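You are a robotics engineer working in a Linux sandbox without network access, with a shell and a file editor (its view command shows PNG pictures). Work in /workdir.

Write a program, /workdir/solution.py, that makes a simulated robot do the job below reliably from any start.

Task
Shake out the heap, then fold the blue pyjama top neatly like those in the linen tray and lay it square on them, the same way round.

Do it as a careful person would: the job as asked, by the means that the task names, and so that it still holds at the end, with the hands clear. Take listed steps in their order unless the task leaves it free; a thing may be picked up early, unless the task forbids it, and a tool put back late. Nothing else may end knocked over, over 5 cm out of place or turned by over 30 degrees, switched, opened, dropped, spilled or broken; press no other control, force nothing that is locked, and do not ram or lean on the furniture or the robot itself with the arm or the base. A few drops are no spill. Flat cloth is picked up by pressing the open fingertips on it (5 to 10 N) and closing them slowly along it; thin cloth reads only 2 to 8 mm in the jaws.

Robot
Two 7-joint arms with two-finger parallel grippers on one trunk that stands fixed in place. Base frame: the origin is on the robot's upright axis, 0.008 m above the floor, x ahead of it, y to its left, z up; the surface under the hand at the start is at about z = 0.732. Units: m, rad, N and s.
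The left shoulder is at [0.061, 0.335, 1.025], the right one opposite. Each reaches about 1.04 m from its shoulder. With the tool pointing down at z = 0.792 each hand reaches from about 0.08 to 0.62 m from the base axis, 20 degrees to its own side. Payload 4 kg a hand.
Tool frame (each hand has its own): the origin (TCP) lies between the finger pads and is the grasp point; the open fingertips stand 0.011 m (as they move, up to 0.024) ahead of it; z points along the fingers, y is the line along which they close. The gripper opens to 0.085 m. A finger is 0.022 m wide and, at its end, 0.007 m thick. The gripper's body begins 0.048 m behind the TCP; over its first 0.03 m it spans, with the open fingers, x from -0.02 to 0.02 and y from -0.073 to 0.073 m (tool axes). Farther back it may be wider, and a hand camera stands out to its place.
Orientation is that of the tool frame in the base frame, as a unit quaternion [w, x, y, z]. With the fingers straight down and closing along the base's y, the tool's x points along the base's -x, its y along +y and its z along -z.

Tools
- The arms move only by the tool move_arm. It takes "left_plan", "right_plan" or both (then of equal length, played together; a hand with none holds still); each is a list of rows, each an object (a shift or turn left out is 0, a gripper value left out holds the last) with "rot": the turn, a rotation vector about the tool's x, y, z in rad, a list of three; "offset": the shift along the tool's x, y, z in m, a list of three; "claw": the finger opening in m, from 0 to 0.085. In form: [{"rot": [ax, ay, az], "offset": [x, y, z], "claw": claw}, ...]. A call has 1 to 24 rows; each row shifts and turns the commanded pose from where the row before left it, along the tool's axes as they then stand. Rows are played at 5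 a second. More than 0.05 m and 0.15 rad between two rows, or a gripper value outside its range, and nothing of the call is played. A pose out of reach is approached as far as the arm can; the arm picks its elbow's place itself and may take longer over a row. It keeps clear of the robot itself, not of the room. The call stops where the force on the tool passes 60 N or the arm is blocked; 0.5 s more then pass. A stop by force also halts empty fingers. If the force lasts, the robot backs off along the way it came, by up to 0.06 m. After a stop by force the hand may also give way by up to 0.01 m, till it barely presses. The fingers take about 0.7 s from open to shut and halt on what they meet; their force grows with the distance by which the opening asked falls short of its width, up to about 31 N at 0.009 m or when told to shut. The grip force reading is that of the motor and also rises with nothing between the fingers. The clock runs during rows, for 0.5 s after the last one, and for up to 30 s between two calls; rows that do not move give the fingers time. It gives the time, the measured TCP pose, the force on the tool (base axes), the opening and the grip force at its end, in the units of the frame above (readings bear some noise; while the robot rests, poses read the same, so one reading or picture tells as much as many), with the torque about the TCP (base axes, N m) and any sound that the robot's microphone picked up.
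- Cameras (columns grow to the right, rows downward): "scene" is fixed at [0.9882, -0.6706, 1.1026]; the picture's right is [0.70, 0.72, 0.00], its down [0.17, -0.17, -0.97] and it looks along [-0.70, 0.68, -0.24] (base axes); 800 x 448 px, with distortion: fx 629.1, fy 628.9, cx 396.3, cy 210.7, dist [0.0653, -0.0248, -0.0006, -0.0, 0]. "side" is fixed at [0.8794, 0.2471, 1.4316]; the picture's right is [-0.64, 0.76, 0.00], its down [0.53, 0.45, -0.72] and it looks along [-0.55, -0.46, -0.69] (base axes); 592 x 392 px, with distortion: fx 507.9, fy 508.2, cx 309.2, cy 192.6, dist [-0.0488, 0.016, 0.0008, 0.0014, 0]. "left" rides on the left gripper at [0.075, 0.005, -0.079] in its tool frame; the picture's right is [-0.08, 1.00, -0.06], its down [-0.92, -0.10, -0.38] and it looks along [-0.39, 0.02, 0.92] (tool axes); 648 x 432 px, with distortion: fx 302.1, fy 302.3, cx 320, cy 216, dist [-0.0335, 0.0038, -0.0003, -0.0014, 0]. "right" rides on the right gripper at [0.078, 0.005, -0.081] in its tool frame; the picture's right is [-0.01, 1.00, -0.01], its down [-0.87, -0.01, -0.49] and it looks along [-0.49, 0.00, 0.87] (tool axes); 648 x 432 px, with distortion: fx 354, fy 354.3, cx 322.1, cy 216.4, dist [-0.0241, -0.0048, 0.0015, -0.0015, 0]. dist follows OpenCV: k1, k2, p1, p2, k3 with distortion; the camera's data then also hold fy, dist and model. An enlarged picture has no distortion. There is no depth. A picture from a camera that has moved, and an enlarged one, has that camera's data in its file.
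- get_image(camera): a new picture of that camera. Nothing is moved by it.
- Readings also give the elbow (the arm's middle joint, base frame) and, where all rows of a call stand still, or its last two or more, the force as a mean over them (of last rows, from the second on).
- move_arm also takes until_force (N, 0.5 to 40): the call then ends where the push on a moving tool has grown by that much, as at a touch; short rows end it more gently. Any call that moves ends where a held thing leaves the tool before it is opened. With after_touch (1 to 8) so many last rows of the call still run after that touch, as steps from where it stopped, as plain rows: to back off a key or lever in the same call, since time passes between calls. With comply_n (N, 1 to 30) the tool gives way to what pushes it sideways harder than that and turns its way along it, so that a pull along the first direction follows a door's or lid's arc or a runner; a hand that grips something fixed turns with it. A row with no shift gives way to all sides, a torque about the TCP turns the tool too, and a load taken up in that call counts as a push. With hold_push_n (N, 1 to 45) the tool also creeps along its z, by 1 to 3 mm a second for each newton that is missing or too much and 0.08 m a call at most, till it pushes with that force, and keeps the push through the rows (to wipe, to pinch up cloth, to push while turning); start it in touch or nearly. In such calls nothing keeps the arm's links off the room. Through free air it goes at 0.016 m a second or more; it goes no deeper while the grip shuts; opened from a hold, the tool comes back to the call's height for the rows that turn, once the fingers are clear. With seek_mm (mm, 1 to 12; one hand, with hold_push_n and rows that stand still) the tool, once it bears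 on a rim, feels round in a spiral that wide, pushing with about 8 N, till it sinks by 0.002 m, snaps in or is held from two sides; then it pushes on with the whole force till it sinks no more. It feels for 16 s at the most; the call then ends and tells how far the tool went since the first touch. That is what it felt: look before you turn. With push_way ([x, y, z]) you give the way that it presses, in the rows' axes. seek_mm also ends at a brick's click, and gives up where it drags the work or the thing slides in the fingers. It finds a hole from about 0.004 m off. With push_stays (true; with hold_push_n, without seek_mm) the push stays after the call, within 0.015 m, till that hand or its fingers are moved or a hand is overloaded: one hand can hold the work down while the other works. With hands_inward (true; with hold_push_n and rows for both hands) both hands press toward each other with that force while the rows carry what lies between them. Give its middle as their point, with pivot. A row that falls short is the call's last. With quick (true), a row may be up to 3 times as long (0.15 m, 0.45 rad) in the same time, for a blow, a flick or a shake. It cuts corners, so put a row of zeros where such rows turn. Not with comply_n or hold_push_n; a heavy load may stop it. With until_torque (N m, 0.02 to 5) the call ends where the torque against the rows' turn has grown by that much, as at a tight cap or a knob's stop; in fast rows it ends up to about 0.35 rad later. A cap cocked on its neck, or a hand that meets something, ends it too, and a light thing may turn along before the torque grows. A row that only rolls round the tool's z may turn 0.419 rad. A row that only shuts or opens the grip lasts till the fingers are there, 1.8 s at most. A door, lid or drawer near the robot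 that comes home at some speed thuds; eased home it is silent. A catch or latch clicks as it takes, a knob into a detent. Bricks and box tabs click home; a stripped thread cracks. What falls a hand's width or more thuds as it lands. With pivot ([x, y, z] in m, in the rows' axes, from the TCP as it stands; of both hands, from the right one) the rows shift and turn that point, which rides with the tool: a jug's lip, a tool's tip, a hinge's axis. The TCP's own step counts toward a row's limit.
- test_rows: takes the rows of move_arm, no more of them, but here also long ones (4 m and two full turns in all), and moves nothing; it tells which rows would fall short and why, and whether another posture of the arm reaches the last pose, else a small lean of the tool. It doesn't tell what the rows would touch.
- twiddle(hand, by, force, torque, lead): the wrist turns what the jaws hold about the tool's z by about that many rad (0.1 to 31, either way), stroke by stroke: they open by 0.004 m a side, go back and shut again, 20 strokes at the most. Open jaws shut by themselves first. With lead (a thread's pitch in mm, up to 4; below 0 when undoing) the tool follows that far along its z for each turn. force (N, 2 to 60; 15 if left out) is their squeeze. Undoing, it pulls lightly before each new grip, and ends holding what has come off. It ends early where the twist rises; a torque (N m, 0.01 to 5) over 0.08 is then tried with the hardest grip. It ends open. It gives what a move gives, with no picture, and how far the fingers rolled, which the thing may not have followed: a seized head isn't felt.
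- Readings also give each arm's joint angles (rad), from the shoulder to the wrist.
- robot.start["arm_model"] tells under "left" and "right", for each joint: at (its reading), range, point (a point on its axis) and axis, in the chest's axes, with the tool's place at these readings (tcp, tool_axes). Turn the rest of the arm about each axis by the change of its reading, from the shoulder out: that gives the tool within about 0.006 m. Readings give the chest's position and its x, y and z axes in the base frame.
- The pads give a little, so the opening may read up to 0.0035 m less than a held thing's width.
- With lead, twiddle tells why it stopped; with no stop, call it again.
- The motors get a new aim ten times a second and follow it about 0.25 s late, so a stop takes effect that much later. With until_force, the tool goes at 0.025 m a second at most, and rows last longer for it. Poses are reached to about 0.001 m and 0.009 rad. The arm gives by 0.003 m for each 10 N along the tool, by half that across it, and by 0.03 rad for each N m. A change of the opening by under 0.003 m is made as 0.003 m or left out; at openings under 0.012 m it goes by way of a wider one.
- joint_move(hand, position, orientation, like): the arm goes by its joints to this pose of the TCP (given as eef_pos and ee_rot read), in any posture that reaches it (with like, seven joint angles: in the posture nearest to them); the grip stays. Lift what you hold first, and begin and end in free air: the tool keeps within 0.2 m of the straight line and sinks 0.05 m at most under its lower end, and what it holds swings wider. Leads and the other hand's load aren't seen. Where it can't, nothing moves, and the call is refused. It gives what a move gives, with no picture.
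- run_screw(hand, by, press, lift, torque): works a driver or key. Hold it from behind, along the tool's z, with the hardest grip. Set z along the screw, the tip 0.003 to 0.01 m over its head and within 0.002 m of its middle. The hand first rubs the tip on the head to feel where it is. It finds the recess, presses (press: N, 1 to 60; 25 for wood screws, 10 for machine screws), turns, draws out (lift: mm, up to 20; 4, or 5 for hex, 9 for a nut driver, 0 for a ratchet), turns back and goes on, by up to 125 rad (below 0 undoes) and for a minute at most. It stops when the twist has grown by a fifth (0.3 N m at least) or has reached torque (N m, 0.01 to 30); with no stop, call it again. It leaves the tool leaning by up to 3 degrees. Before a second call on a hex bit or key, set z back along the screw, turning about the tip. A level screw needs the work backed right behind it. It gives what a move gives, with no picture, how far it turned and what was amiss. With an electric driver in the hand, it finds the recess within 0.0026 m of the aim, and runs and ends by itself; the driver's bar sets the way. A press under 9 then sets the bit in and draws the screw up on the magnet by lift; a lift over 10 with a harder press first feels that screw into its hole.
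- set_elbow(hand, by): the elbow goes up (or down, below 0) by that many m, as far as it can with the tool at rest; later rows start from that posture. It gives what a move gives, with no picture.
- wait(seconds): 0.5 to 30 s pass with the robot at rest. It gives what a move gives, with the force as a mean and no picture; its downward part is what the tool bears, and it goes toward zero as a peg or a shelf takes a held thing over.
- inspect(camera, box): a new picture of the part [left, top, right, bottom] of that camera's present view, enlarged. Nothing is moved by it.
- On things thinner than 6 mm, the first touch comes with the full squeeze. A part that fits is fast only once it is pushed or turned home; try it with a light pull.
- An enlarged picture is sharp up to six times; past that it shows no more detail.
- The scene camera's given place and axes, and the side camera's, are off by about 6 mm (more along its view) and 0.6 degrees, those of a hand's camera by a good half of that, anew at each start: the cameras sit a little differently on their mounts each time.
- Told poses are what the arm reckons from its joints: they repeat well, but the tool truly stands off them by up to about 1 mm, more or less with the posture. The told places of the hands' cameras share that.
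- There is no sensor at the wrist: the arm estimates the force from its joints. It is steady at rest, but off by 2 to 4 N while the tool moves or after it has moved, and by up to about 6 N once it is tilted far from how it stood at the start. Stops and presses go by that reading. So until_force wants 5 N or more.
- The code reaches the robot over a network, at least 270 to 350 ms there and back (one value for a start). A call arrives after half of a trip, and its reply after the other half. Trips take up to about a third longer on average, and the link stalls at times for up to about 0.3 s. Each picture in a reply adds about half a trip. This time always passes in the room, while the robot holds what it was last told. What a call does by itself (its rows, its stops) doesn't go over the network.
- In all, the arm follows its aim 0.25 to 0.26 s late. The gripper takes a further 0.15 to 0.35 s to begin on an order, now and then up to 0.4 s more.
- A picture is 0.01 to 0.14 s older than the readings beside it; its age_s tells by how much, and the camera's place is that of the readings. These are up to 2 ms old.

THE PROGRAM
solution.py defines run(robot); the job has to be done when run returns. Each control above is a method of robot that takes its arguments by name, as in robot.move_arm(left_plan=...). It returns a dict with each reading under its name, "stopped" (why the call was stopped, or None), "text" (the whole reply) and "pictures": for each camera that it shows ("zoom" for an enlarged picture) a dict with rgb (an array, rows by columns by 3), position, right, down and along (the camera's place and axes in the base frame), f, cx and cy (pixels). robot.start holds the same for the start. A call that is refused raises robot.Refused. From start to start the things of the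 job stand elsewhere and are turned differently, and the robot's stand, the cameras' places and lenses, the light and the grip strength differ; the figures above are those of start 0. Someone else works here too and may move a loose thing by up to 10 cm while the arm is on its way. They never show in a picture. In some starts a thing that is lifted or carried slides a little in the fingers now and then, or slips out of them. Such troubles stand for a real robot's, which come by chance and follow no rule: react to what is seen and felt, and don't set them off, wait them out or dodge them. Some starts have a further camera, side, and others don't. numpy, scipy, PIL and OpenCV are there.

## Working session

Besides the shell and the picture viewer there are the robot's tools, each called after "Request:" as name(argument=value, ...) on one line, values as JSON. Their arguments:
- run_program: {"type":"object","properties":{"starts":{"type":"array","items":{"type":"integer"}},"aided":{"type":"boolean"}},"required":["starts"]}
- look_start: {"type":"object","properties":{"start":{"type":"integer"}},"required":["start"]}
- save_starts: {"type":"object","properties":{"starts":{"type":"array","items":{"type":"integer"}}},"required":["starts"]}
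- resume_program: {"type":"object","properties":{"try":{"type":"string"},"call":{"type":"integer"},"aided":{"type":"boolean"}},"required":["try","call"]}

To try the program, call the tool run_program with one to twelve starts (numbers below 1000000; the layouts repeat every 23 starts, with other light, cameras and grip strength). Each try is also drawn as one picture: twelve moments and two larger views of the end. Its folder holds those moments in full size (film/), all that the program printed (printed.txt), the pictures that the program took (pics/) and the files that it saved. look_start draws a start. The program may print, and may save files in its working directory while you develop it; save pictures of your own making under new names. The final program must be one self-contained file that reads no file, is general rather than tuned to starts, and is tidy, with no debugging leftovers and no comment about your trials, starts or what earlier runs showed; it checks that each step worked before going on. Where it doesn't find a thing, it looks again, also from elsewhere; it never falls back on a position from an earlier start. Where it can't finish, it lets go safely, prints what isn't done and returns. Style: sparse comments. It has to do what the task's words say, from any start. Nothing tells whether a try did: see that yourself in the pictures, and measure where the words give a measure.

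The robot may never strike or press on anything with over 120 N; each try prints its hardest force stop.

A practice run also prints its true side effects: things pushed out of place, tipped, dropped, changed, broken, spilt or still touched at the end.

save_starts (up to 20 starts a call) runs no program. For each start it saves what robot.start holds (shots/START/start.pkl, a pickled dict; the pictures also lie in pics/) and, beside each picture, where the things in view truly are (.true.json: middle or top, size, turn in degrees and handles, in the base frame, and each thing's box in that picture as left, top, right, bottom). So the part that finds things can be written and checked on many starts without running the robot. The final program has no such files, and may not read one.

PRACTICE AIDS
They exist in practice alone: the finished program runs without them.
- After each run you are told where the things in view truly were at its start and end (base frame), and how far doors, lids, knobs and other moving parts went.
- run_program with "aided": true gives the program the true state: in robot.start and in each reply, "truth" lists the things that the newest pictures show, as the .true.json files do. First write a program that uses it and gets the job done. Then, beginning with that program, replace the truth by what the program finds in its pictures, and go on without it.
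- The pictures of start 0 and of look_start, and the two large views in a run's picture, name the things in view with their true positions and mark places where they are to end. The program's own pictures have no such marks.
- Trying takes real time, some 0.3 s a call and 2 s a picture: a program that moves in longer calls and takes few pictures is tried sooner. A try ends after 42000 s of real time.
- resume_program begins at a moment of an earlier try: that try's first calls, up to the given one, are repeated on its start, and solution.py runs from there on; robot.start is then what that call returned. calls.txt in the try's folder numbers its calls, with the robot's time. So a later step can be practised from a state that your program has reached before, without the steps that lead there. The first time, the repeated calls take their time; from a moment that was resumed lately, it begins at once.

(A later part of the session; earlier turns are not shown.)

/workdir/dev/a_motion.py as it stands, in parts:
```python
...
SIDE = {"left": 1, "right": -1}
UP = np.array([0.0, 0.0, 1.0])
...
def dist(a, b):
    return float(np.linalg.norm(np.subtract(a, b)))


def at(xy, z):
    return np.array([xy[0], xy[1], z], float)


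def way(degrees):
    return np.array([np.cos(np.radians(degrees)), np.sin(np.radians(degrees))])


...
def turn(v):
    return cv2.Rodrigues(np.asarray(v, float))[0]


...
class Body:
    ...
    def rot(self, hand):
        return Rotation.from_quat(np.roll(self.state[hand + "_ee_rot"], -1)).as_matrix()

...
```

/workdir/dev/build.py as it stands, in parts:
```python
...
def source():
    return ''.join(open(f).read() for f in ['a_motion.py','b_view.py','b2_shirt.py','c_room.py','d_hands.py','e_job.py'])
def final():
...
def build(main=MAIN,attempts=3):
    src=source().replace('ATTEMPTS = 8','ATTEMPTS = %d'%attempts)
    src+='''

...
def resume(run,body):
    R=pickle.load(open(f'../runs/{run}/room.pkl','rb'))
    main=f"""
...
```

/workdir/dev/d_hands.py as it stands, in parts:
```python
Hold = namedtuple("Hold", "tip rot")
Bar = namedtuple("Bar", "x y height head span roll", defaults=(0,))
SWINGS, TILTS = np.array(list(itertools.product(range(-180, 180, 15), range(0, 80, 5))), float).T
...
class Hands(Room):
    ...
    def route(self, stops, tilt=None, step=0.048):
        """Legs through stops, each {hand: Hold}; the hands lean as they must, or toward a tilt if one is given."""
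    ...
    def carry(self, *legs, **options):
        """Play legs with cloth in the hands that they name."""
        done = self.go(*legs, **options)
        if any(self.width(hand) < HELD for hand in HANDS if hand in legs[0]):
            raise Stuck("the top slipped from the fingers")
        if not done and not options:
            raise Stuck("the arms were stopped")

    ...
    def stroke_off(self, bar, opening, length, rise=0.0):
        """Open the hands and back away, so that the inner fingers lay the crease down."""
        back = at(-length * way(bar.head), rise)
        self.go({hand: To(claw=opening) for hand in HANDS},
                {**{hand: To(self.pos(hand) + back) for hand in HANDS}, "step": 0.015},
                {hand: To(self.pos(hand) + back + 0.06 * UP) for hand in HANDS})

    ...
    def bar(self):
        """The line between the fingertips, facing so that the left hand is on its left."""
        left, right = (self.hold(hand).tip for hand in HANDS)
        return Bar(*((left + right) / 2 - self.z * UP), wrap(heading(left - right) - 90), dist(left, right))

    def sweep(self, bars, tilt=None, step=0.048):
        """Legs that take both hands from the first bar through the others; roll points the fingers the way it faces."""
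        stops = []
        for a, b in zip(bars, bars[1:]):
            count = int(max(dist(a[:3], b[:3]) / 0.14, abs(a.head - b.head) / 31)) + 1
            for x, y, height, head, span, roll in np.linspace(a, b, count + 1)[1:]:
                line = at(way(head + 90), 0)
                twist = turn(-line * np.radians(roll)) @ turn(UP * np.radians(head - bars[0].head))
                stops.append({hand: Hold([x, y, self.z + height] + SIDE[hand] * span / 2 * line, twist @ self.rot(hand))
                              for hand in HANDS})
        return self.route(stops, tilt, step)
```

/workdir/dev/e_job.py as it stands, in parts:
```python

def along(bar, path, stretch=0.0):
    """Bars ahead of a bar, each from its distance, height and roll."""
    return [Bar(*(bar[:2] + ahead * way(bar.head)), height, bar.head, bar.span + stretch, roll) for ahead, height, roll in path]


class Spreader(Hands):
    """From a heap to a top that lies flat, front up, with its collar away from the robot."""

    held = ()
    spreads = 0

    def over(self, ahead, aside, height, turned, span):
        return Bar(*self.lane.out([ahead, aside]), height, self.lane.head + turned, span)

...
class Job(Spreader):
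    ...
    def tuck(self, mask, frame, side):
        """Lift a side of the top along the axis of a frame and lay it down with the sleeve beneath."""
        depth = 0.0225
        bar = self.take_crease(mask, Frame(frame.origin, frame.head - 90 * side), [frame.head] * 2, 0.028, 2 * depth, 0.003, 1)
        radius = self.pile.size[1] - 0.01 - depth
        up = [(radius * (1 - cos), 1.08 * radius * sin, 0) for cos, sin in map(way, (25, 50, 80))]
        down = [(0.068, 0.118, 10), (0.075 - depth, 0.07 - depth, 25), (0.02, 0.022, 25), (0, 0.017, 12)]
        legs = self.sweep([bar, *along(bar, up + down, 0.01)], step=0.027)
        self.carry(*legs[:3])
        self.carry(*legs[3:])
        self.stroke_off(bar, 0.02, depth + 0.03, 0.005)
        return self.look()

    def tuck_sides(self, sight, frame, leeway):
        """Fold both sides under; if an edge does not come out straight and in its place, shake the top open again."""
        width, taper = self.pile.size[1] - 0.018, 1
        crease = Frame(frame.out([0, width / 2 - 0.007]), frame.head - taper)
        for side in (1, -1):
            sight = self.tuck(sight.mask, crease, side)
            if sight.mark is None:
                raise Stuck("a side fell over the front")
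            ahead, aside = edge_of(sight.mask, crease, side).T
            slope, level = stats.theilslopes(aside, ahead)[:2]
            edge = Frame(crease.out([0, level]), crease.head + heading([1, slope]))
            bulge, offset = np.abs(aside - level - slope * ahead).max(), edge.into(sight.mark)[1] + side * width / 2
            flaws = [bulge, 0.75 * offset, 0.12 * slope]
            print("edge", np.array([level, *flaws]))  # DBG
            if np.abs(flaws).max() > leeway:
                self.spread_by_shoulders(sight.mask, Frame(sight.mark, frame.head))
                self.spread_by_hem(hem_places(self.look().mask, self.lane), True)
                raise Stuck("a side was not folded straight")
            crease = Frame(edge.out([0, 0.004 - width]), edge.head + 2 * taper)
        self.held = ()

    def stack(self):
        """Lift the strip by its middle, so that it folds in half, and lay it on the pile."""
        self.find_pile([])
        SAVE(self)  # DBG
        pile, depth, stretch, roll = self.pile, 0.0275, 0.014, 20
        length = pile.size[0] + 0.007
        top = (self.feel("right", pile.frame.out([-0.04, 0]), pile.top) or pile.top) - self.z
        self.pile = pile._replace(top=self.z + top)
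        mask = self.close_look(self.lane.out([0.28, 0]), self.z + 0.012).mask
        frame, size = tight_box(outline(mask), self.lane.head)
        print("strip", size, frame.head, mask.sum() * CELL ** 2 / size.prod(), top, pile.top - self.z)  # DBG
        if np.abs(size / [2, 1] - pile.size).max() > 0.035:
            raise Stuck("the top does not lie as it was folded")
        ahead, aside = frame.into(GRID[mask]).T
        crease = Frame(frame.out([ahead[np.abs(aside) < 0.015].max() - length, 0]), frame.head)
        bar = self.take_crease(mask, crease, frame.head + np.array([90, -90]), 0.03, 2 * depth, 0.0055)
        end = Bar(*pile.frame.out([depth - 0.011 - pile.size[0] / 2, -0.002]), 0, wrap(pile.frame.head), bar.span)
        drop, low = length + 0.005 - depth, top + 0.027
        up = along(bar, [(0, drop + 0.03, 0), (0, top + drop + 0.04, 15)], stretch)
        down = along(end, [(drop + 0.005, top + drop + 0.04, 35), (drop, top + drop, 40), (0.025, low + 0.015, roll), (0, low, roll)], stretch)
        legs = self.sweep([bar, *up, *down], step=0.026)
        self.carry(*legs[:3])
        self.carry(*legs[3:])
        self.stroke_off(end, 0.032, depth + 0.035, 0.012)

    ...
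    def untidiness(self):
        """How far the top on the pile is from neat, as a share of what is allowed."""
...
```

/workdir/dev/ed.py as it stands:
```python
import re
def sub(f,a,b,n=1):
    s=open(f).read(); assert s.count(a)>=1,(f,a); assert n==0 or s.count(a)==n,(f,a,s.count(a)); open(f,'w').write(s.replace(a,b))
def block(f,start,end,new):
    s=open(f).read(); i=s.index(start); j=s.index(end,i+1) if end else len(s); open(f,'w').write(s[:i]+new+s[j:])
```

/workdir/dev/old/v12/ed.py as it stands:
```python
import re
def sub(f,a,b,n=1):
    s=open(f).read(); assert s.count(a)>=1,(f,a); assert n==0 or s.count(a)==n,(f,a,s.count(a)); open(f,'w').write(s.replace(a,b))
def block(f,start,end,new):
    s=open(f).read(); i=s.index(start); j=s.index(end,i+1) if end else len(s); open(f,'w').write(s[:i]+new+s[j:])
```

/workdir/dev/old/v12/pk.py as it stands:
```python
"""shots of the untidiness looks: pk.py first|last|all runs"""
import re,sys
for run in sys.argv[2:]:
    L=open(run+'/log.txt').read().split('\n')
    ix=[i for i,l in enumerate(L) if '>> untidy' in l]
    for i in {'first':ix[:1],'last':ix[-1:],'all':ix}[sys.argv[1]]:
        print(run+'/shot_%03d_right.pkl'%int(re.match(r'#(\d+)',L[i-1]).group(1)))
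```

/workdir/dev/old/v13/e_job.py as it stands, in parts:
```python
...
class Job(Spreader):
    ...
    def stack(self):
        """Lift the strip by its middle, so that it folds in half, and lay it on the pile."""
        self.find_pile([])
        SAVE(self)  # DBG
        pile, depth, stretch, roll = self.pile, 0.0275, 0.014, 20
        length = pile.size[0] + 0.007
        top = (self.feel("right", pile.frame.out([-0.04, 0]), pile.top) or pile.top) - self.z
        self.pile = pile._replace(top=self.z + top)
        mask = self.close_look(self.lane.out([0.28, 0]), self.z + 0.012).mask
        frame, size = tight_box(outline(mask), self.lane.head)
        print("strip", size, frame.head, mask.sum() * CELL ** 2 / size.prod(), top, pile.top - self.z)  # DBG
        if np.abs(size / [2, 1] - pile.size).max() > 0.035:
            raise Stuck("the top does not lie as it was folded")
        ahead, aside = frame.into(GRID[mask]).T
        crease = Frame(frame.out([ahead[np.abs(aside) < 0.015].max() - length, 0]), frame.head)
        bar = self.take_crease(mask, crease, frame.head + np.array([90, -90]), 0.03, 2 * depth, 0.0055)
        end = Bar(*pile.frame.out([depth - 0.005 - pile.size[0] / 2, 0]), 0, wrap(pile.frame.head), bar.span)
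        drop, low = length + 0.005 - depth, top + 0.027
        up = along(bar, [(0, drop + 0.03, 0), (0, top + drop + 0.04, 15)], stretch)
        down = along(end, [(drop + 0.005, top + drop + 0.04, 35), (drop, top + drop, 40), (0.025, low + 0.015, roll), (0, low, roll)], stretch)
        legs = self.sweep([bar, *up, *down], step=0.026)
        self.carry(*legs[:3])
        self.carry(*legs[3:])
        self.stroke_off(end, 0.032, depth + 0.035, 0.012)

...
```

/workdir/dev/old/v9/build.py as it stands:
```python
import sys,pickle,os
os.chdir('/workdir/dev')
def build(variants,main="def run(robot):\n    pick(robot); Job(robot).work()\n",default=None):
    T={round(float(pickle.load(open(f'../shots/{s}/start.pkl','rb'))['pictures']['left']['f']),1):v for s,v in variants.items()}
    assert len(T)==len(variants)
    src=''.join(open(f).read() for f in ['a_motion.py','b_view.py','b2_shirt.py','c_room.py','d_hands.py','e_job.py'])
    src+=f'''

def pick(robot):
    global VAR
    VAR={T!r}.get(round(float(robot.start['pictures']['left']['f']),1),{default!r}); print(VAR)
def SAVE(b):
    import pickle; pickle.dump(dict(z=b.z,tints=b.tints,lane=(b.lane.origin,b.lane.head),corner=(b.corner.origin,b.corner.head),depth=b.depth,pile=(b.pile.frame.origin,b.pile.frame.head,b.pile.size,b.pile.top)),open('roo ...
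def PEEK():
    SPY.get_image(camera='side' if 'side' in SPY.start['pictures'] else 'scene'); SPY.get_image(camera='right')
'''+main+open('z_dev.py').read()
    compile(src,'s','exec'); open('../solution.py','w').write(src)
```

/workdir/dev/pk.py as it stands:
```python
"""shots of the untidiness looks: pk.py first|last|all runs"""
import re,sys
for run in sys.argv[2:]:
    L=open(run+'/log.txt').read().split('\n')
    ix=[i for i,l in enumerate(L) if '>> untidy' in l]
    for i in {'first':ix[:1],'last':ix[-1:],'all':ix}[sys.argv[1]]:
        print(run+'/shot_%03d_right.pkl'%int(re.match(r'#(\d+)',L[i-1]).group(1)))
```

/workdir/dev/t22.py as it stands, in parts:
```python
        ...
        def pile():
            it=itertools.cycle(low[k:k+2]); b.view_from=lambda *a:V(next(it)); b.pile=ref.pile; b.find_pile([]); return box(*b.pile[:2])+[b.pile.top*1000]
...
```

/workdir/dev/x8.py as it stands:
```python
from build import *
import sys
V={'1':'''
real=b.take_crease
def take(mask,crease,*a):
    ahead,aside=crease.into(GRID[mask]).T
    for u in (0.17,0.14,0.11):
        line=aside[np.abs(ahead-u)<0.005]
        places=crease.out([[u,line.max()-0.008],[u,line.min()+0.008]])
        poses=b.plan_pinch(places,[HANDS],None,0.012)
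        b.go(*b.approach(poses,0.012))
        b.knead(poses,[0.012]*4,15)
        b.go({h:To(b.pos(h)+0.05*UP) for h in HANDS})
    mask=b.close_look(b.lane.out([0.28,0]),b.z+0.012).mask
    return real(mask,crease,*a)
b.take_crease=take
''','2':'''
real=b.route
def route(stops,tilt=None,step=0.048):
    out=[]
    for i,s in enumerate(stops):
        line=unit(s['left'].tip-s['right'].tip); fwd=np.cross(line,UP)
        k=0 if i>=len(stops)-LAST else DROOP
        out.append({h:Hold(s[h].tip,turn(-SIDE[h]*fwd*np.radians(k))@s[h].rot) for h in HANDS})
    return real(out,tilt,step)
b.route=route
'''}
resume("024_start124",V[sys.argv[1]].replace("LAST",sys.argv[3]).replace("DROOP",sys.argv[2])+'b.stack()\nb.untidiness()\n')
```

View /workdir/view/a.jpg

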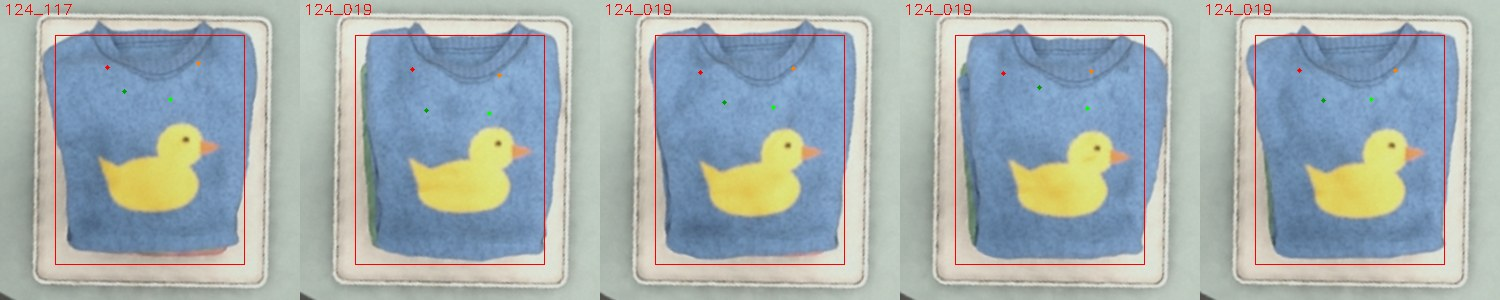

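```bash
cd /workdir/dev; python3 - <<'E'
from ed import *
sub('x8.py',"Hold(s[h].tip,","Hold(s[h].tip-SIDE[h]*line*(0 if i>=len(stops)-LAST else SLACK/2),")
sub('x8.py','.replace("LAST"','.replace("SLACK",sys.argv[4]).replace("LAST"')
E
python3 x8.py 2 0 2 0.026
```

```text
(no output)
```

Request:
resume_program(try="024_start124", call=100, aided=true)

```text
start 124: the program ran to its end; ended at 315 s after 21 calls; force stops 0; side effects: pj tray was pushed out of place; picture: runs/031_start124/film.png
truly, at the start (base frame, m): blue pyjama top middle [0.631, -0.132, 0.771], its own corners (two of the hem, then the upper outer ends) [[0.7, -0.181, 0.74], [0.673, -0.129, 0.739], [0.619, -0.02, 0.739], [0.614, -0.217, 0.739]], the middle of its top edge [0.621, -0.182, 0.74], 22% lying open; folded green pyjama top middle [0.584, -0.491, 0.774], turned -68.0 degrees; folded pink pyjama top middle [0.585, -0.503, 0.753], turned -71.0 degrees; linen tray middle [0.584, -0.496, 0.743], turned -69.0 degrees
truly, at the end (base frame, m): blue pyjama top middle [0.603, -0.262, 0.799], its own corners (two of the hem, then the upper outer ends) [[0.661, -0.188, 0.792], [0.674, -0.254, 0.805], [0.648, -0.22, 0.794], [0.656, -0.276, 0.794]], the middle of its top edge [0.707, -0.225, 0.786], 29% lying open; folded green pyjama top middle [0.606, -0.257, 0.774], turned -69.0 degrees; folded pink pyjama top middle [0.607, -0.269, 0.753], turned -71.0 degrees; linen tray middle [0.607, -0.262, 0.743], turned -70.0 degrees
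real 337
```

```bash
cd /workdir/dev; python3 x8.py 2 25 2 0.018
```

```text
(no output)
```

Request:
resume_program(try="024_start124", call=100, aided=true)

```text
start 124: the program ran to its end; ended at 315 s after 21 calls; force stops 0; side effects: pj tray was pushed out of place; picture: runs/032_start124/film.png
truly, at the start (base frame, m): blue pyjama top middle [0.631, -0.132, 0.771], its own corners (two of the hem, then the upper outer ends) [[0.7, -0.181, 0.74], [0.673, -0.129, 0.739], [0.619, -0.02, 0.739], [0.614, -0.217, 0.739]], the middle of its top edge [0.621, -0.182, 0.74], 22% lying open; folded green pyjama top middle [0.584, -0.491, 0.774], turned -68.0 degrees; folded pink pyjama top middle [0.585, -0.503, 0.753], turned -71.0 degrees; linen tray middle [0.584, -0.496, 0.743], turned -69.0 degrees
truly, at the end (base frame, m): blue pyjama top middle [0.602, -0.265, 0.798], its own corners (two of the hem, then the upper outer ends) [[0.66, -0.201, 0.792], [0.688, -0.276, 0.796], [0.638, -0.228, 0.797], [0.656, -0.294, 0.801]], the middle of its top edge [0.707, -0.221, 0.786], 28% lying open; folded green pyjama top middle [0.606, -0.257, 0.774], turned -69.0 degrees; folded pink pyjama top middle [0.607, -0.269, 0.753], turned -71.0 degrees; linen tray middle [0.607, -0.262, 0.743], turned -70.0 degrees
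real 419
```

```bash
cd /workdir/dev; python3 x8.py 2 24 2 0
```

```text
(no output)
```

Request:
resume_program(try="024_start124", call=100, aided=true)

```text
start 124: the program ran to its end; ended at 317 s after 21 calls; force stops 0; side effects: pj tray was pushed out of place; picture: runs/033_start124/film.png
truly, at the start (base frame, m): blue pyjama top middle [0.631, -0.132, 0.771], its own corners (two of the hem, then the upper outer ends) [[0.7, -0.181, 0.74], [0.673, -0.129, 0.739], [0.619, -0.02, 0.739], [0.614, -0.217, 0.739]], the middle of its top edge [0.621, -0.182, 0.74], 22% lying open; folded green pyjama top middle [0.584, -0.491, 0.774], turned -68.0 degrees; folded pink pyjama top middle [0.585, -0.503, 0.753], turned -71.0 degrees; linen tray middle [0.584, -0.496, 0.743], turned -69.0 degrees
truly, at the end (base frame, m): blue pyjama top middle [0.607, -0.265, 0.798], its own corners (two of the hem, then the upper outer ends) [[0.659, -0.185, 0.791], [0.699, -0.272, 0.792], [0.641, -0.219, 0.796], [0.653, -0.268, 0.79]], the middle of its top edge [0.713, -0.225, 0.786], 29% lying open; folded green pyjama top middle [0.606, -0.257, 0.774], turned -69.0 degrees; folded pink pyjama top middle [0.607, -0.269, 0.753], turned -71.0 degrees; linen tray middle [0.607, -0.262, 0.743], turned -70.0 degrees
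real 406
```

```bash
cd /workdir/dev; python3 meas.py $(python3 pk.py first ../runs/03[0123]_start124); grep untidy ../runs/03[123]_start124/log.txt
```

```text
124_019    gre dsize [-1. 17.] turn 4 fill 0.89 far,near,l,r [11. -6.  8. 14.] w 171 180 200 210 neck [110.  -6.] hem [80. 51.] [ 79. -45.] thick 41 0.29
124_019    gre dsize [-2.  9.] turn 2 fill 0.91 far,near,l,r [ 7. -2.  1. 12.] w 171 183 193 202 neck [106.  -6.] hem [76. 45.] [ 65. -22.] thick 37 0.29
124_019    gre dsize [ 3. -4.] turn 2 fill 0.94 far,near,l,r [ 6.  1. -5.  4.] w 172 178 183 189 neck [107.  -3.] hem [70. 33.] [ 70. -47.] thick 34 0.28
124_019    gre dsize [ 1. 12.] turn 0 fill 0.91 far,near,l,r [13. -6.  2. 14.] w 173 186 199 204 neck [111.  -8.] hem [75. 48.] [ 81. -47.] thick 40 0.29
../runs/031_start124/log.txt:   >> untidy [ 0.228 -0.072  0.008  0.634  0.235  0.562  0.181 -0.156 -0.259  0.49   0.686  0.239]
../runs/032_start124/log.txt:   >> untidy [ 0.164 -0.288  0.183  0.264  0.347 -0.024  0.236 -0.234 -0.255  0.33   0.242  0.24 ]
../runs/033_start124/log.txt:   >> untidy [ 0.414 -0.03  -0.14   0.672  0.274  0.642  0.07  -0.425 -0.361  0.538  0.416  0.117]
```

View /workdir/view/a.jpg

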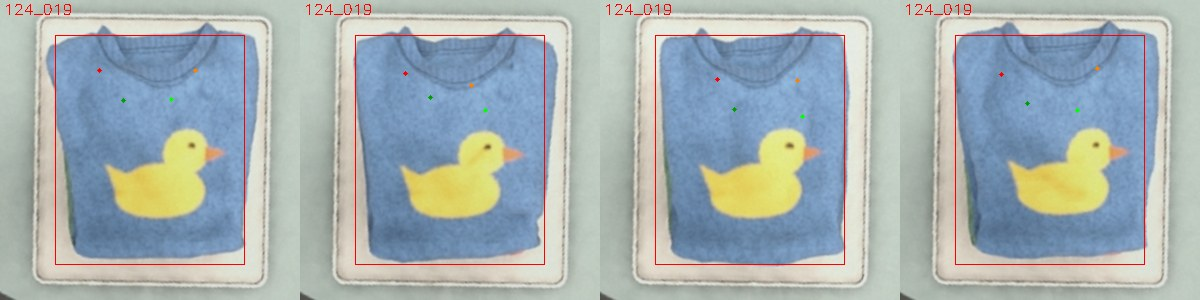

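```bash
cd /workdir/dev; python3 - <<'E'
from ed import *
sub('d_hands.py','"x y height head span roll", defaults=(0,))','"x y height head span roll splay", defaults=(0, 0))')
block('d_hands.py','    def sweep(',None,'''    def sweep(self, bars, tilt=None, step=0.048):
        """Legs that take both hands from the first bar through the others; roll points the fingers ahead, splay inward."""
        stops = []
        for a, b in zip(bars, bars[1:]):
            count = int(max(dist(a[:3], b[:3]) / 0.14, abs(a.head - b.head) / 31)) + 1
            for x, y, height, head, span, roll, splay in np.linspace(a, b, count + 1)[1:]:
                ahead, line = at(way(head), 0), at(way(head + 90), 0)
                twist = turn(-line * np.radians(roll)) @ turn(UP * np.radians(head - bars[0].head))
                stops.append({hand: Hold([x, y, self.z + height] + side * span / 2 * line,
                                         turn(-side * ahead * np.radians(splay)) @ twist @ self.rot(hand))
                              for hand, side in SIDE.items()})
        return self.route(stops, tilt, step)
''')
block('e_job.py','def along(','class Spreader','''def along(bar, path, stretch=0.0, splay=0):
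    """Bars ahead of a bar, each from its distance, height and roll."""
    return [Bar(*(bar[:2] + ahead * way(bar.head)), height, bar.head, bar.span + stretch, roll, splay)
            for ahead, height, roll in path]


''')
sub('e_job.py','''        pile, depth, stretch, roll = self.pile, 0.0275, 0.014, 20
''','''        pile, depth = self.pile, 0.0275
''')
block('e_job.py','        drop, low = length','        self.carry(*legs[:3])\n        self.carry(*legs[3:])\n        self.stroke_off(end','''        drop = length + 0.005 - depth
        # Hanging slack between splayed hands, the sides stay tucked in.
        slack = VAR
        up = along(bar, [(0, drop / 2 + 0.02, 0), (0, drop + 0.03, 0), (0, top + drop + 0.04, 15)], *slack)
        down = along(end, [(drop + 0.005, top + drop + 0.04, 35), (drop, top + drop, 40), (0.56 * drop, top + 0.6 * drop, 30)], *slack)
        taut = along(end, [(0.025, top + 0.042, 20), (0, top + 0.027, 20)], 0.014)
        legs = self.sweep([bar, *up, *down, *taut], step=0.026)
''')
sub('e_job.py','- pile.size[0] / 2, -0.002]','- pile.size[0] / 2, 0]')
E
cat > x9.py <<'E'
from build import *
import sys
resume(sys.argv[3] if len(sys.argv)>3 else '024_start124','global VAR\nVAR=%s,%s\nb.stack()\nb.untidiness()\n'%tuple(sys.argv[1:3]))
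E
python3 x9.py -0.012 25
```

```text
(no output)
```

Request:
resume_program(try="024_start124", call=100, aided=true)

```text
start 124: the program ran to its end; ended at 315 s after 21 calls; force stops 0; side effects: pj tray was pushed out of place; picture: runs/034_start124/film.png
truly, at the start (base frame, m): blue pyjama top middle [0.631, -0.132, 0.771], its own corners (two of the hem, then the upper outer ends) [[0.7, -0.181, 0.74], [0.673, -0.129, 0.739], [0.619, -0.02, 0.739], [0.614, -0.217, 0.739]], the middle of its top edge [0.621, -0.182, 0.74], 22% lying open; folded green pyjama top middle [0.584, -0.491, 0.774], turned -68.0 degrees; folded pink pyjama top middle [0.585, -0.503, 0.753], turned -71.0 degrees; linen tray middle [0.584, -0.496, 0.743], turned -69.0 degrees
truly, at the end (base frame, m): blue pyjama top middle [0.602, -0.263, 0.799], its own corners (two of the hem, then the upper outer ends) [[0.662, -0.204, 0.791], [0.674, -0.256, 0.802], [0.635, -0.231, 0.798], [0.65, -0.284, 0.797]], the middle of its top edge [0.708, -0.222, 0.786], 28% lying open; folded green pyjama top middle [0.606, -0.257, 0.774], turned -69.0 degrees; folded pink pyjama top middle [0.607, -0.269, 0.753], turned -71.0 degrees; linen tray middle [0.607, -0.262, 0.743], turned -70.0 degrees
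real 377
```

```bash
cd /workdir/dev; python3 x9.py -0.025 25
```

```text
(no output)
```

Request:
resume_program(try="024_start124", call=100, aided=true)

```text
start 124: the program ran to its end; ended at 315 s after 21 calls; force stops 0; side effects: pj tray was pushed out of place; picture: runs/035_start124/film.png
truly, at the start (base frame, m): blue pyjama top middle [0.631, -0.132, 0.771], its own corners (two of the hem, then the upper outer ends) [[0.7, -0.181, 0.74], [0.673, -0.129, 0.739], [0.619, -0.02, 0.739], [0.614, -0.217, 0.739]], the middle of its top edge [0.621, -0.182, 0.74], 22% lying open; folded green pyjama top middle [0.584, -0.491, 0.774], turned -68.0 degrees; folded pink pyjama top middle [0.585, -0.503, 0.753], turned -71.0 degrees; linen tray middle [0.584, -0.496, 0.743], turned -69.0 degrees
truly, at the end (base frame, m): blue pyjama top middle [0.601, -0.267, 0.8], its own corners (two of the hem, then the upper outer ends) [[0.659, -0.225, 0.792], [0.69, -0.256, 0.792], [0.636, -0.232, 0.806], [0.652, -0.289, 0.795]], the middle of its top edge [0.704, -0.236, 0.786], 27% lying open; folded green pyjama top middle [0.606, -0.257, 0.774], turned -69.0 degrees; folded pink pyjama top middle [0.607, -0.269, 0.753], turned -71.0 degrees; linen tray middle [0.607, -0.262, 0.743], turned -70.0 degrees
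real 454
```

```bash
cd /workdir/dev; python3 x9.py -0.005 32
```

```text
(no output)
```

Request:
resume_program(try="024_start124", call=100, aided=true)

```text
start 124: the program ran to its end; ended at 315 s after 21 calls; force stops 0; side effects: pj tray was pushed out of place; picture: runs/036_start124/film.png
truly, at the start (base frame, m): blue pyjama top middle [0.631, -0.132, 0.771], its own corners (two of the hem, then the upper outer ends) [[0.7, -0.181, 0.74], [0.673, -0.129, 0.739], [0.619, -0.02, 0.739], [0.614, -0.217, 0.739]], the middle of its top edge [0.621, -0.182, 0.74], 22% lying open; folded green pyjama top middle [0.584, -0.491, 0.774], turned -68.0 degrees; folded pink pyjama top middle [0.585, -0.503, 0.753], turned -71.0 degrees; linen tray middle [0.584, -0.496, 0.743], turned -69.0 degrees
truly, at the end (base frame, m): blue pyjama top middle [0.602, -0.262, 0.799], its own corners (two of the hem, then the upper outer ends) [[0.664, -0.208, 0.797], [0.685, -0.266, 0.796], [0.634, -0.227, 0.803], [0.652, -0.29, 0.794]], the middle of its top edge [0.708, -0.223, 0.786], 27% lying open; folded green pyjama top middle [0.606, -0.257, 0.774], turned -69.0 degrees; folded pink pyjama top middle [0.607, -0.269, 0.753], turned -71.0 degrees; linen tray middle [0.607, -0.262, 0.743], turned -70.0 degrees
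real 403
```

```bash
cd /workdir/dev; python3 meas.py $(python3 pk.py first ../runs/03[2456]_start124); grep -h -e untidy -e BARRED ../runs/03[456]_start124/log.txt
```

```text
124_019    gre dsize [ 3. -4.] turn 2 fill 0.94 far,near,l,r [ 6.  1. -5.  4.] w 172 178 183 189 neck [107.  -3.] hem [70. 33.] [ 70. -47.] thick 34 0.28
124_019    gre dsize [ 3. -5.] turn 0 fill 0.93 far,near,l,r [10. -1. -6.  3.] w 170 175 184 186 neck [108.  -4.] hem [71. 29.] [ 64. -23.] thick 35 0.28
124_019    gre dsize [-5.  2.] turn -2 fill 0.92 far,near,l,r [ 4. -3. -9. 15.] w 169 179 185 195 neck [ 99. -16.] hem [61. 11.] [ 79. -29.] thick 38 0.27
124_019    gre dsize [ 3. -5.] turn 2 fill 0.93 far,near,l,r [11. -1. -4.  2.] w 172 175 183 188 neck [107.  -5.] hem [72. 25.] [ 71. -37.] thick 39 0.27
   >> untidy [ 0.325 -0.338  0.075  0.244  0.4   -0.094  0.13  -0.147  0.064  0.163  0.364  0.177]
   >> untidy [ 0.092 -0.456  0.051  0.715  0.143  0.259  0.187  0.025 -0.068  0.131  0.711  0.154]
   >> untidy [ 0.301 -0.263  0.089  0.163  0.389 -0.1    0.223 -0.231 -0.334  0.255  0.379  0.234]
```

View /workdir/view/a.jpg

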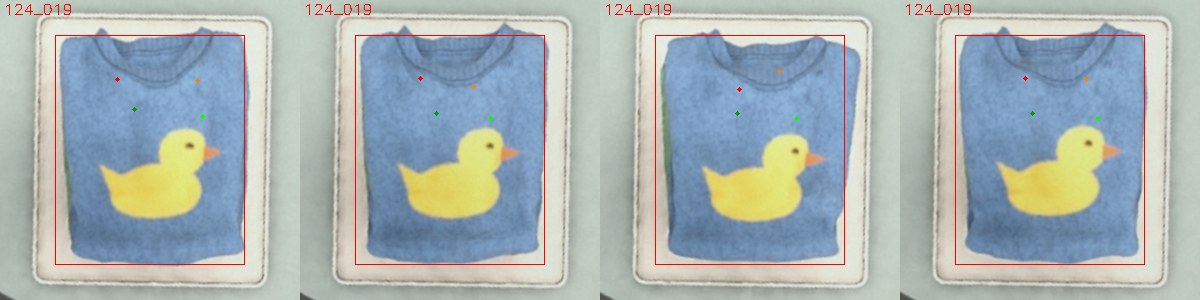

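```bash
cd /workdir/dev; python3 - <<'E'
from ed import *
sub('e_job.py','slack = VAR','slack = -0.006, 25')
sub('e_job.py','self.pile.size[1] - 0.018, 1','self.pile.size[1] - 0.013, 1')
E
cat t8.py | head -60; cat mock.py | head -60
```

```text
from mock import *
import time,traceback,collections
np.set_printoptions(precision=2,suppress=True,linewidth=200)
ns={}; exec(compile(''.join(open(f).read() for f in ['a_motion.py','b_view.py','b2_shirt.py','c_room.py','d_hands.py','e_job.py']),'sol','exec'),ns)
g=type('g',(),ns); F=ns['Frame']; ns['PEEK']=ns['SAVE']=lambda *a:0
ns['print']=lambda *a: print('  ',*a) if a[0]=='BARRED' else 0
def rect(fr,a,c): return g.Sight(g.filled(fr.out(np.array([[1,1],[1,-1],[-1,-1],[-1,1]])*[a/2,c/2])),None)
def attempt(name,st,f):
    b=make(ns,'Job',st); log=[]; go=b.go; b.tub=F(b.lane.out([.47,0]),b.lane.head),np.array([.25,.32]); b.look=lambda: 0
    def go2(*l,**o):
        r=go(*l,**o)
        if b.width('left')<.01 and b.width('right')<.01:
            bar=b.bar(); log.append(' '.join('%s%4d,%3d,%3d'%(h[0],g.wrap(g.yaw_of(b.rot(h))-bar.head),*np.degrees(np.arcsin([b.rot(h)[:2,2]@g.way(bar.head+a) for a in(90,0)]))) for h in g.HANDS))
        return r
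    b.go=go2
    try: f(b); b.go=go; g.Job.look(b)
    except ns['Stuck'] as e:
        print(name,st,e,[(f.name,f.lineno) for f in traceback.extract_tb(sys.exc_info()[2])][2:-1],b.joints('left'),b.joints('right'))
    if len(sys.argv)>2: print(name,'%2d'%st,' |'.join(log))
which=sys.argv[1]
for st in ROOMS:
    lane=make(ns,'Job',st).lane; fr=F(lane.out([.235,0]),lane.head); m=g.filled(fr.out(g.SLEEVES_OUT))
    if 't' in which:
        for side in (1,-1): attempt(f'tuck{side:2d}',st,lambda b:b.tuck(m,F(fr.out([0,.09*side]),fr.head),side))
    def stack(b):
        def ft(): b.withdraw({"right": b.eye("right", g.at(b.pile.frame.origin - [0.06, 0], b.z + 0.55))}); return b.pile.frame,[.3,.26]
        b.find_tray=ft; b.find_pile=lambda v:0; b.silhouette=lambda *a:rect(fr,.43,.158)
        b.push_tray(b.lane.out([b.lane.into(b.pile.frame.origin)[0], -0.32])); b.stack(); b.close_look(b.pile.frame.origin,0); b.close_look(b.pile.frame.origin,0); b.return_tray(); g.Job.look(b); b.trail(b.pile.frame.origin,.08)
    def tub(b):
        c=[F([.64,b.corner.out([.3,-.37])[1]],8)]; b.tub=None
        b.tub_in=lambda v:(F(c[0].out([.125,.16]),c[0].head),np.array([.25,.32])); S=b.slide_tub
        def sl(a,goal): c[0]=goal; S(a,goal)
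        b.slide_tub=sl; b.park_tub(); print(st,b.lane.into(b.tub[0].origin)); b.return_tub(); b.retire()
    if 'b' in which: attempt('tub',st,tub)
    if 's' in which:
        attempt('sh',st,lambda b:b.spread_by_shoulders(m,F(fr.out([.05,0]),fr.head)))
        attempt('shstrip',st,lambda b:b.spread_by_shoulders(rect(fr,.43,.168).mask,F(fr.out([.05,0]),fr.head)))
    if 'p' in which: attempt('stack',st,stack)
    if 'h' in which:
        attempt('hemside',st,lambda b:b.spread_by_hem(lane.out([[.11,-.2],[.39,-.2]]),True))
        attempt('hemnear',st,lambda b:b.spread_by_hem(lane.out([[.04,.14],[.04,-.14]]),True))
        def far(b,k): b.print_is_ahead=lambda s,f=b.print_is_ahead:(f(s),k)[1]; b.spread_by_hem(lane.out([[.38,.11],[.38,-.17]]),False)
        for k in(0,1): attempt(f'hemfar{k}',st,lambda b:far(b,k))
"""Kinematic stand-in for the robot: renders a flat scene; catches code errors and reach problems."""
import numpy as np, cv2, pickle, sys
from scipy.spatial.transform import Rotation
import vis0
class Mock:
    class Refused(Exception): pass
    def __init__(s,ns,start,corner):
        s.ns=ns; s.start=pickle.load(open(f'/workdir/shots/{start}/start.pkl','rb')); s.things=vis0.truth(start)
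        s.arms={h:ns['Arm'](s.start,h) for h in ns['HANDS']}; s.q={h:np.array(s.start[h+'_joint angles']) for h in s.arms}
        s.w={h:0.085 for h in s.arms}; s.t=0; s.start['stopped']=None
    def state(s,stopped=None):
        r={'stopped':stopped,'time':s.t,'text':''}
        for h,a in s.arms.items():
            p,R,P,_=a.forward(s.q[h])
            r.update({h+'_eef_pos':p,h+'_ee_rot':np.roll(Rotation.from_matrix(R).as_quat(),1),h+'_width':max(s.w[h],.003),h+'_joint angles':s.q[h],h+'_contact_force':[0,0,0],h+'_elbow':P[3]})
        return r
    def joint_move(s,hand,position,orientation,like):
        s.q[hand]=np.array(like); return s.state()
    def get_image(s,camera): return {'pictures':{camera:s.start['pictures'][camera]},'stopped':None}
    def move_arm(s,**k):
        for h,a in s.arms.items():
            p,R,_,_=a.forward(s.q[h]); plan=k.get(h+'_plan',[]); assert len(plan)<=24
            for row in plan:
                m=3 if k.get('quick') else 1
                assert np.linalg.norm(row['offset'])<=.05*m and np.linalg.norm(row['rot'])<=.15*m,row
                p=p+R@row['offset'];R=R@s.ns['turn'](row['rot']); s.q[h],e=a.solve(s.q[h],p,R); s.w[h]=row.get('claw',s.w[h])
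        s.t+=0.9+0.2*max(len(k.get(h+'_plan',[])) for h in s.arms)
        return s.state()
ROOMS=list(range(8,20))
def make(ns,cls,st):
    m=Mock(ns,st,None); b=ns[cls](m); F=ns['Frame']; R=pickle.load(open(f'/workdir/runs/009_start{st}/room.pkl','rb'))
    b.corner=F(*R['corner']); b.depth=.8
    p=R['pile']; b.z=R['z']; b.pile=ns['Pile'](F(p[0],p[1]),p[2],p[3])
    for h,y in (('right',-.25),('left',.2)): b.unwind(h,*b.eye(h,[.56,y,1.45],12)[:2])
    b.find_lane(); b.silhouette=lambda *a:1; b.view=lambda h:None; b.look(); return b
```

```bash
cd /workdir/dev; sed -i 's/b.stack(); b.close_look/b.stack(); b.pat(); b.close_look/' t8.py; time python3 t8.py p; python3 -c "from build import *; build(attempts=2)"
```

```text
real	0m13.125s
user	0m12.521s
sys	0m0.543s
```

Request:
run_program(starts=[46,48,49,51,52,55,57,58,60,61,63,77], aided=true)

```text
start 46: the program ran to its end; ended at 440 s after 172 calls; force stops 0; side effects: none; picture: runs/037_start46/film.png
truly, at the start (base frame, m): blue pyjama top middle [0.64, -0.132, 0.763], its own corners (two of the hem, then the upper outer ends) [[0.722, -0.093, 0.733], [0.621, -0.112, 0.733], [0.549, -0.107, 0.733], [0.67, -0.189, 0.733]], the middle of its top edge [0.547, -0.151, 0.738], 19% lying open; folded green pyjama top middle [0.614, -0.355, 0.768], turned -100.0 degrees; folded pink pyjama top middle [0.611, -0.369, 0.747], turned -102.0 degrees; linen tray middle [0.612, -0.36, 0.737], turned -101.0 degrees
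truly, at the end (base frame, m): blue pyjama top middle [0.608, -0.363, 0.79], its own corners (two of the hem, then the upper outer ends) [[0.691, -0.332, 0.786], [0.672, -0.396, 0.788], [0.656, -0.344, 0.791], [0.654, -0.355, 0.784]], the middle of its top edge [0.721, -0.391, 0.78], 29% lying open
real 4332

start 48: the program ran to its end; ended at 1079 s after 354 calls; force stops 0; side effects: none; picture: runs/037_start48/film.png
truly, at the start (base frame, m): blue pyjama top middle [0.649, -0.071, 0.767], its own corners (two of the hem, then the upper outer ends) [[0.652, -0.124, 0.738], [0.636, -0.078, 0.739], [0.651, 0.036, 0.74], [0.734, -0.121, 0.738]], the middle of its top edge [0.613, -0.029, 0.769], 20% lying open; folded green pyjama top middle [0.619, -0.458, 0.773], turned -101.0 degrees; wash tub middle [0.774, 0.263, 0.782], turned -102.0 degrees; folded pink pyjama top middle [0.616, -0.472, 0.752], turned -103.0 degrees; linen tray middle [0.617, -0.463, 0.742], turned -102.0 degrees
truly, at the end (base frame, m): blue pyjama top middle [0.582, 0.087, 0.75], its own corners (two of the hem, then the upper outer ends) [[0.475, -0.135, 0.739], [0.756, -0.086, 0.751], [0.623, 0.169, 0.746], [0.46, 0.166, 0.742]], the middle of its top edge [0.62, 0.265, 0.741], 60% lying open
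real 11165

start 49: the program ran to its end; ended at 568 s after 215 calls; force stops 0; side effects: none; picture: runs/037_start49/film.png
truly, at the start (base frame, m): blue pyjama top middle [0.63, -0.088, 0.774], its own corners (two of the hem, then the upper outer ends) [[0.634, -0.141, 0.744], [0.621, -0.09, 0.744], [0.647, 0.022, 0.75], [0.704, -0.124, 0.743]], the middle of its top edge [0.595, -0.059, 0.788], 19% lying open; folded green pyjama top middle [0.635, -0.352, 0.778], turned -94.0 degrees; folded pink pyjama top middle [0.633, -0.362, 0.757], turned -97.0 degrees; linen tray middle [0.633, -0.357, 0.748], turned -96.0 degrees
truly, at the end (base frame, m): blue pyjama top middle [0.623, -0.353, 0.803], its own corners (two of the hem, then the upper outer ends) [[0.724, -0.312, 0.799], [0.697, -0.399, 0.792], [0.648, -0.45, 0.8], [0.633, -0.362, 0.806]], the middle of its top edge [0.741, -0.361, 0.793], 27% lying open
real 5915

start 51: the program ran to its end; ended at 657 s after 246 calls; force stops 0; side effects: none; picture: runs/037_start51/film.png
truly, at the start (base frame, m): blue pyjama top middle [0.625, -0.078, 0.774], its own corners (two of the hem, then the upper outer ends) [[0.719, -0.053, 0.751], [0.628, -0.063, 0.751], [0.476, -0.03, 0.75], [0.7, -0.138, 0.75]], the middle of its top edge [0.53, -0.063, 0.755], 25% lying open; wash tub middle [0.771, 0.28, 0.794], turned -72.0 degrees; folded green pyjama top middle [0.676, -0.424, 0.785], turned -65.0 degrees; folded pink pyjama top middle [0.679, -0.433, 0.764], turned -68.0 degrees; linen tray middle [0.677, -0.429, 0.755], turned -67.0 degrees
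truly, at the end (base frame, m): blue pyjama top middle [0.669, -0.427, 0.813], its own corners (two of the hem, then the upper outer ends) [[0.722, -0.388, 0.807], [0.721, -0.419, 0.81], [0.703, -0.362, 0.815], [0.716, -0.442, 0.819]], the middle of its top edge [0.775, -0.385, 0.797], 27% lying open
real 6461

start 52: the program ran to its end; ended at 749 s after 264 calls; force stops 0; side effects: none; picture: runs/037_start52/film.png
truly, at the start (base frame, m): blue pyjama top middle [0.644, -0.067, 0.757], its own corners (two of the hem, then the upper outer ends) [[0.588, -0.1, 0.732], [0.65, -0.102, 0.732], [0.727, -0.142, 0.741], [0.62, -0.011, 0.732]], the middle of its top edge [0.748, -0.123, 0.736], 19% lying open; wash tub middle [0.786, 0.307, 0.776], turned -88.0 degrees; folded green pyjama top middle [0.664, -0.447, 0.767], turned -93.0 degrees; folded pink pyjama top middle [0.662, -0.458, 0.746], turned -96.0 degrees; linen tray middle [0.663, -0.452, 0.736], turned -94.0 degrees
truly, at the end (base frame, m): blue pyjama top middle [0.648, -0.448, 0.792], its own corners (two of the hem, then the upper outer ends) [[0.72, -0.453, 0.781], [0.723, -0.491, 0.782], [0.685, -0.414, 0.795], [0.686, -0.473, 0.786]], the middle of its top edge [0.767, -0.452, 0.779], 27% lying open
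real 7308

start 55: the program ran to its end; ended at 423 s after 163 calls; force stops 0; side effects: none; picture: runs/037_start55/film.png
truly, at the start (base frame, m): blue pyjama top middle [0.631, -0.132, 0.771], its own corners (two of the hem, then the upper outer ends) [[0.7, -0.181, 0.74], [0.673, -0.129, 0.739], [0.619, -0.02, 0.739], [0.614, -0.217, 0.739]], the middle of its top edge [0.621, -0.182, 0.74], 22% lying open
truly, at the end (base frame, m): blue pyjama top middle [0.582, -0.488, 0.799], its own corners (two of the hem, then the upper outer ends) [[0.646, -0.411, 0.801], [0.661, -0.479, 0.79], [0.609, -0.47, 0.805], [0.633, -0.489, 0.8]], the middle of its top edge [0.686, -0.449, 0.786], 26% lying open
real 4138

start 57: the program ran to its end; ended at 739 s after 257 calls; force stops 0; side effects: none; picture: runs/037_start57/film.png
truly, at the start (base frame, m): blue pyjama top middle [0.636, -0.103, 0.768], its own corners (two of the hem, then the upper outer ends) [[0.636, -0.046, 0.736], [0.65, -0.088, 0.736], [0.647, -0.184, 0.736], [0.546, -0.061, 0.736]], the middle of its top edge [0.663, -0.158, 0.752], 20% lying open; folded green pyjama top middle [0.575, -0.434, 0.771], turned -76.0 degrees; folded pink pyjama top middle [0.577, -0.439, 0.75], turned -79.0 degrees; linen tray middle [0.575, -0.439, 0.74], turned -77.0 degrees
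truly, at the end (base frame, m): blue pyjama top middle [0.567, -0.436, 0.795], its own corners (two of the hem, then the upper outer ends) [[0.639, -0.411, 0.786], [0.65, -0.46, 0.788], [0.63, -0.422, 0.792], [0.62, -0.418, 0.79]], the middle of its top edge [0.68, -0.402, 0.786], 28% lying open
real 8107

start 58: the program ran to its end; ended at 597 s after 209 calls; force stops 0; side effects: none; picture: runs/037_start58/film.png
truly, at the start (base frame, m): blue pyjama top middle [0.678, -0.137, 0.78], its own corners (two of the hem, then the upper outer ends) [[0.615, -0.174, 0.751], [0.658, -0.172, 0.752], [0.745, -0.162, 0.75], [0.603, -0.094, 0.75]], the middle of its top edge [0.727, -0.114, 0.753], 18% lying open; folded green pyjama top middle [0.629, -0.476, 0.785], turned -117.0 degrees; folded pink pyjama top middle [0.622, -0.477, 0.764], turned -120.0 degrees; linen tray middle [0.625, -0.479, 0.755], turned -118.0 degrees
truly, at the end (base frame, m): blue pyjama top middle [0.624, -0.463, 0.81], its own corners (two of the hem, then the upper outer ends) [[0.696, -0.482, 0.803], [0.677, -0.501, 0.801], [0.67, -0.441, 0.813], [0.659, -0.499, 0.81]], the middle of its top edge [0.724, -0.519, 0.797], 26% lying open
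real 6349

start 60: the program ran to its end; ended at 575 s after 221 calls; force stops 0; side effects: none; picture: runs/037_start60/film.png
truly, at the start (base frame, m): blue pyjama top middle [0.663, -0.14, 0.762], its own corners (two of the hem, then the upper outer ends) [[0.731, -0.15, 0.733], [0.71, -0.131, 0.733], [0.629, -0.075, 0.733], [0.728, -0.206, 0.733]], the middle of its top edge [0.68, -0.168, 0.734], 19% lying open; folded green pyjama top middle [0.628, -0.378, 0.768], turned -116.0 degrees; folded pink pyjama top middle [0.622, -0.381, 0.747], turned -119.0 degrees; linen tray middle [0.625, -0.382, 0.737], turned -118.0 degrees
truly, at the end (base frame, m): blue pyjama top middle [0.617, -0.363, 0.791], its own corners (two of the hem, then the upper outer ends) [[0.687, -0.382, 0.788], [0.677, -0.398, 0.787], [0.676, -0.354, 0.797], [0.658, -0.392, 0.794]], the middle of its top edge [0.722, -0.411, 0.78], 27% lying open
real 6228

start 61: the program ran to its end; ended at 428 s after 171 calls; force stops 0; side effects: none; picture: runs/037_start61/film.png
truly, at the start (base frame, m): blue pyjama top middle [0.667, -0.033, 0.773], its own corners (two of the hem, then the upper outer ends) [[0.732, -0.039, 0.745], [0.651, -0.033, 0.745], [0.583, 0.033, 0.744], [0.712, -0.121, 0.744]], the middle of its top edge [0.566, -0.027, 0.748], 22% lying open; folded green pyjama top middle [0.637, -0.364, 0.779], turned -91.0 degrees; folded pink pyjama top middle [0.636, -0.375, 0.758], turned -93.0 degrees; linen tray middle [0.636, -0.369, 0.749], turned -92.0 degrees
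truly, at the end (base frame, m): blue pyjama top middle [0.627, -0.358, 0.804], its own corners (two of the hem, then the upper outer ends) [[0.694, -0.342, 0.8], [0.691, -0.37, 0.796], [0.66, -0.308, 0.811], [0.666, -0.394, 0.808]], the middle of its top edge [0.75, -0.367, 0.79], 27% lying open
real 4301

start 63: the program ran to its end; ended at 740 s after 262 calls; force stops 0; side effects: none; picture: runs/037_start63/film.png
truly, at the start (base frame, m): blue pyjama top middle [0.661, -0.082, 0.769], its own corners (two of the hem, then the upper outer ends) [[0.672, -0.04, 0.736], [0.687, -0.091, 0.736], [0.66, -0.199, 0.736], [0.607, -0.038, 0.736]], the middle of its top edge [0.658, -0.112, 0.791], 18% lying open; folded green pyjama top middle [0.647, -0.482, 0.771], turned -96.0 degrees; folded pink pyjama top middle [0.645, -0.491, 0.75], turned -99.0 degrees; linen tray middle [0.645, -0.486, 0.74], turned -98.0 degrees
truly, at the end (base frame, m): blue pyjama top middle [0.62, 0.064, 0.748], its own corners (two of the hem, then the upper outer ends) [[0.423, 0.201, 0.749], [0.449, -0.072, 0.756], [0.759, -0.027, 0.76], [0.638, 0.179, 0.742]], the middle of its top edge [0.69, 0.066, 0.759], 62% lying open
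real 8159

start 77: the program ran to its end; ended at 1001 s after 339 calls; force stops 0; side effects: none; picture: runs/037_start77/film.png
truly, at the start (base frame, m): blue pyjama top middle [0.607, -0.061, 0.758], its own corners (two of the hem, then the upper outer ends) [[0.616, 0.003, 0.732], [0.6, -0.072, 0.756], [0.555, 0.029, 0.732], [0.681, -0.171, 0.732]], the middle of its top edge [0.513, -0.033, 0.732], 21% lying open; folded green pyjama top middle [0.563, -0.381, 0.767], turned -101.0 degrees; folded pink pyjama top middle [0.559, -0.395, 0.746], turned -103.0 degrees; linen tray middle [0.561, -0.385, 0.736], turned -102.0 degrees; wash tub middle [0.806, 0.237, 0.776], turned -106.0 degrees
truly, at the end (base frame, m): blue pyjama top middle [0.546, -0.382, 0.793], its own corners (two of the hem, then the upper outer ends) [[0.622, -0.364, 0.784], [0.599, -0.452, 0.779], [0.623, -0.378, 0.78], [0.583, -0.377, 0.784]], the middle of its top edge [0.665, -0.399, 0.779], 27% lying open
real 10091
```

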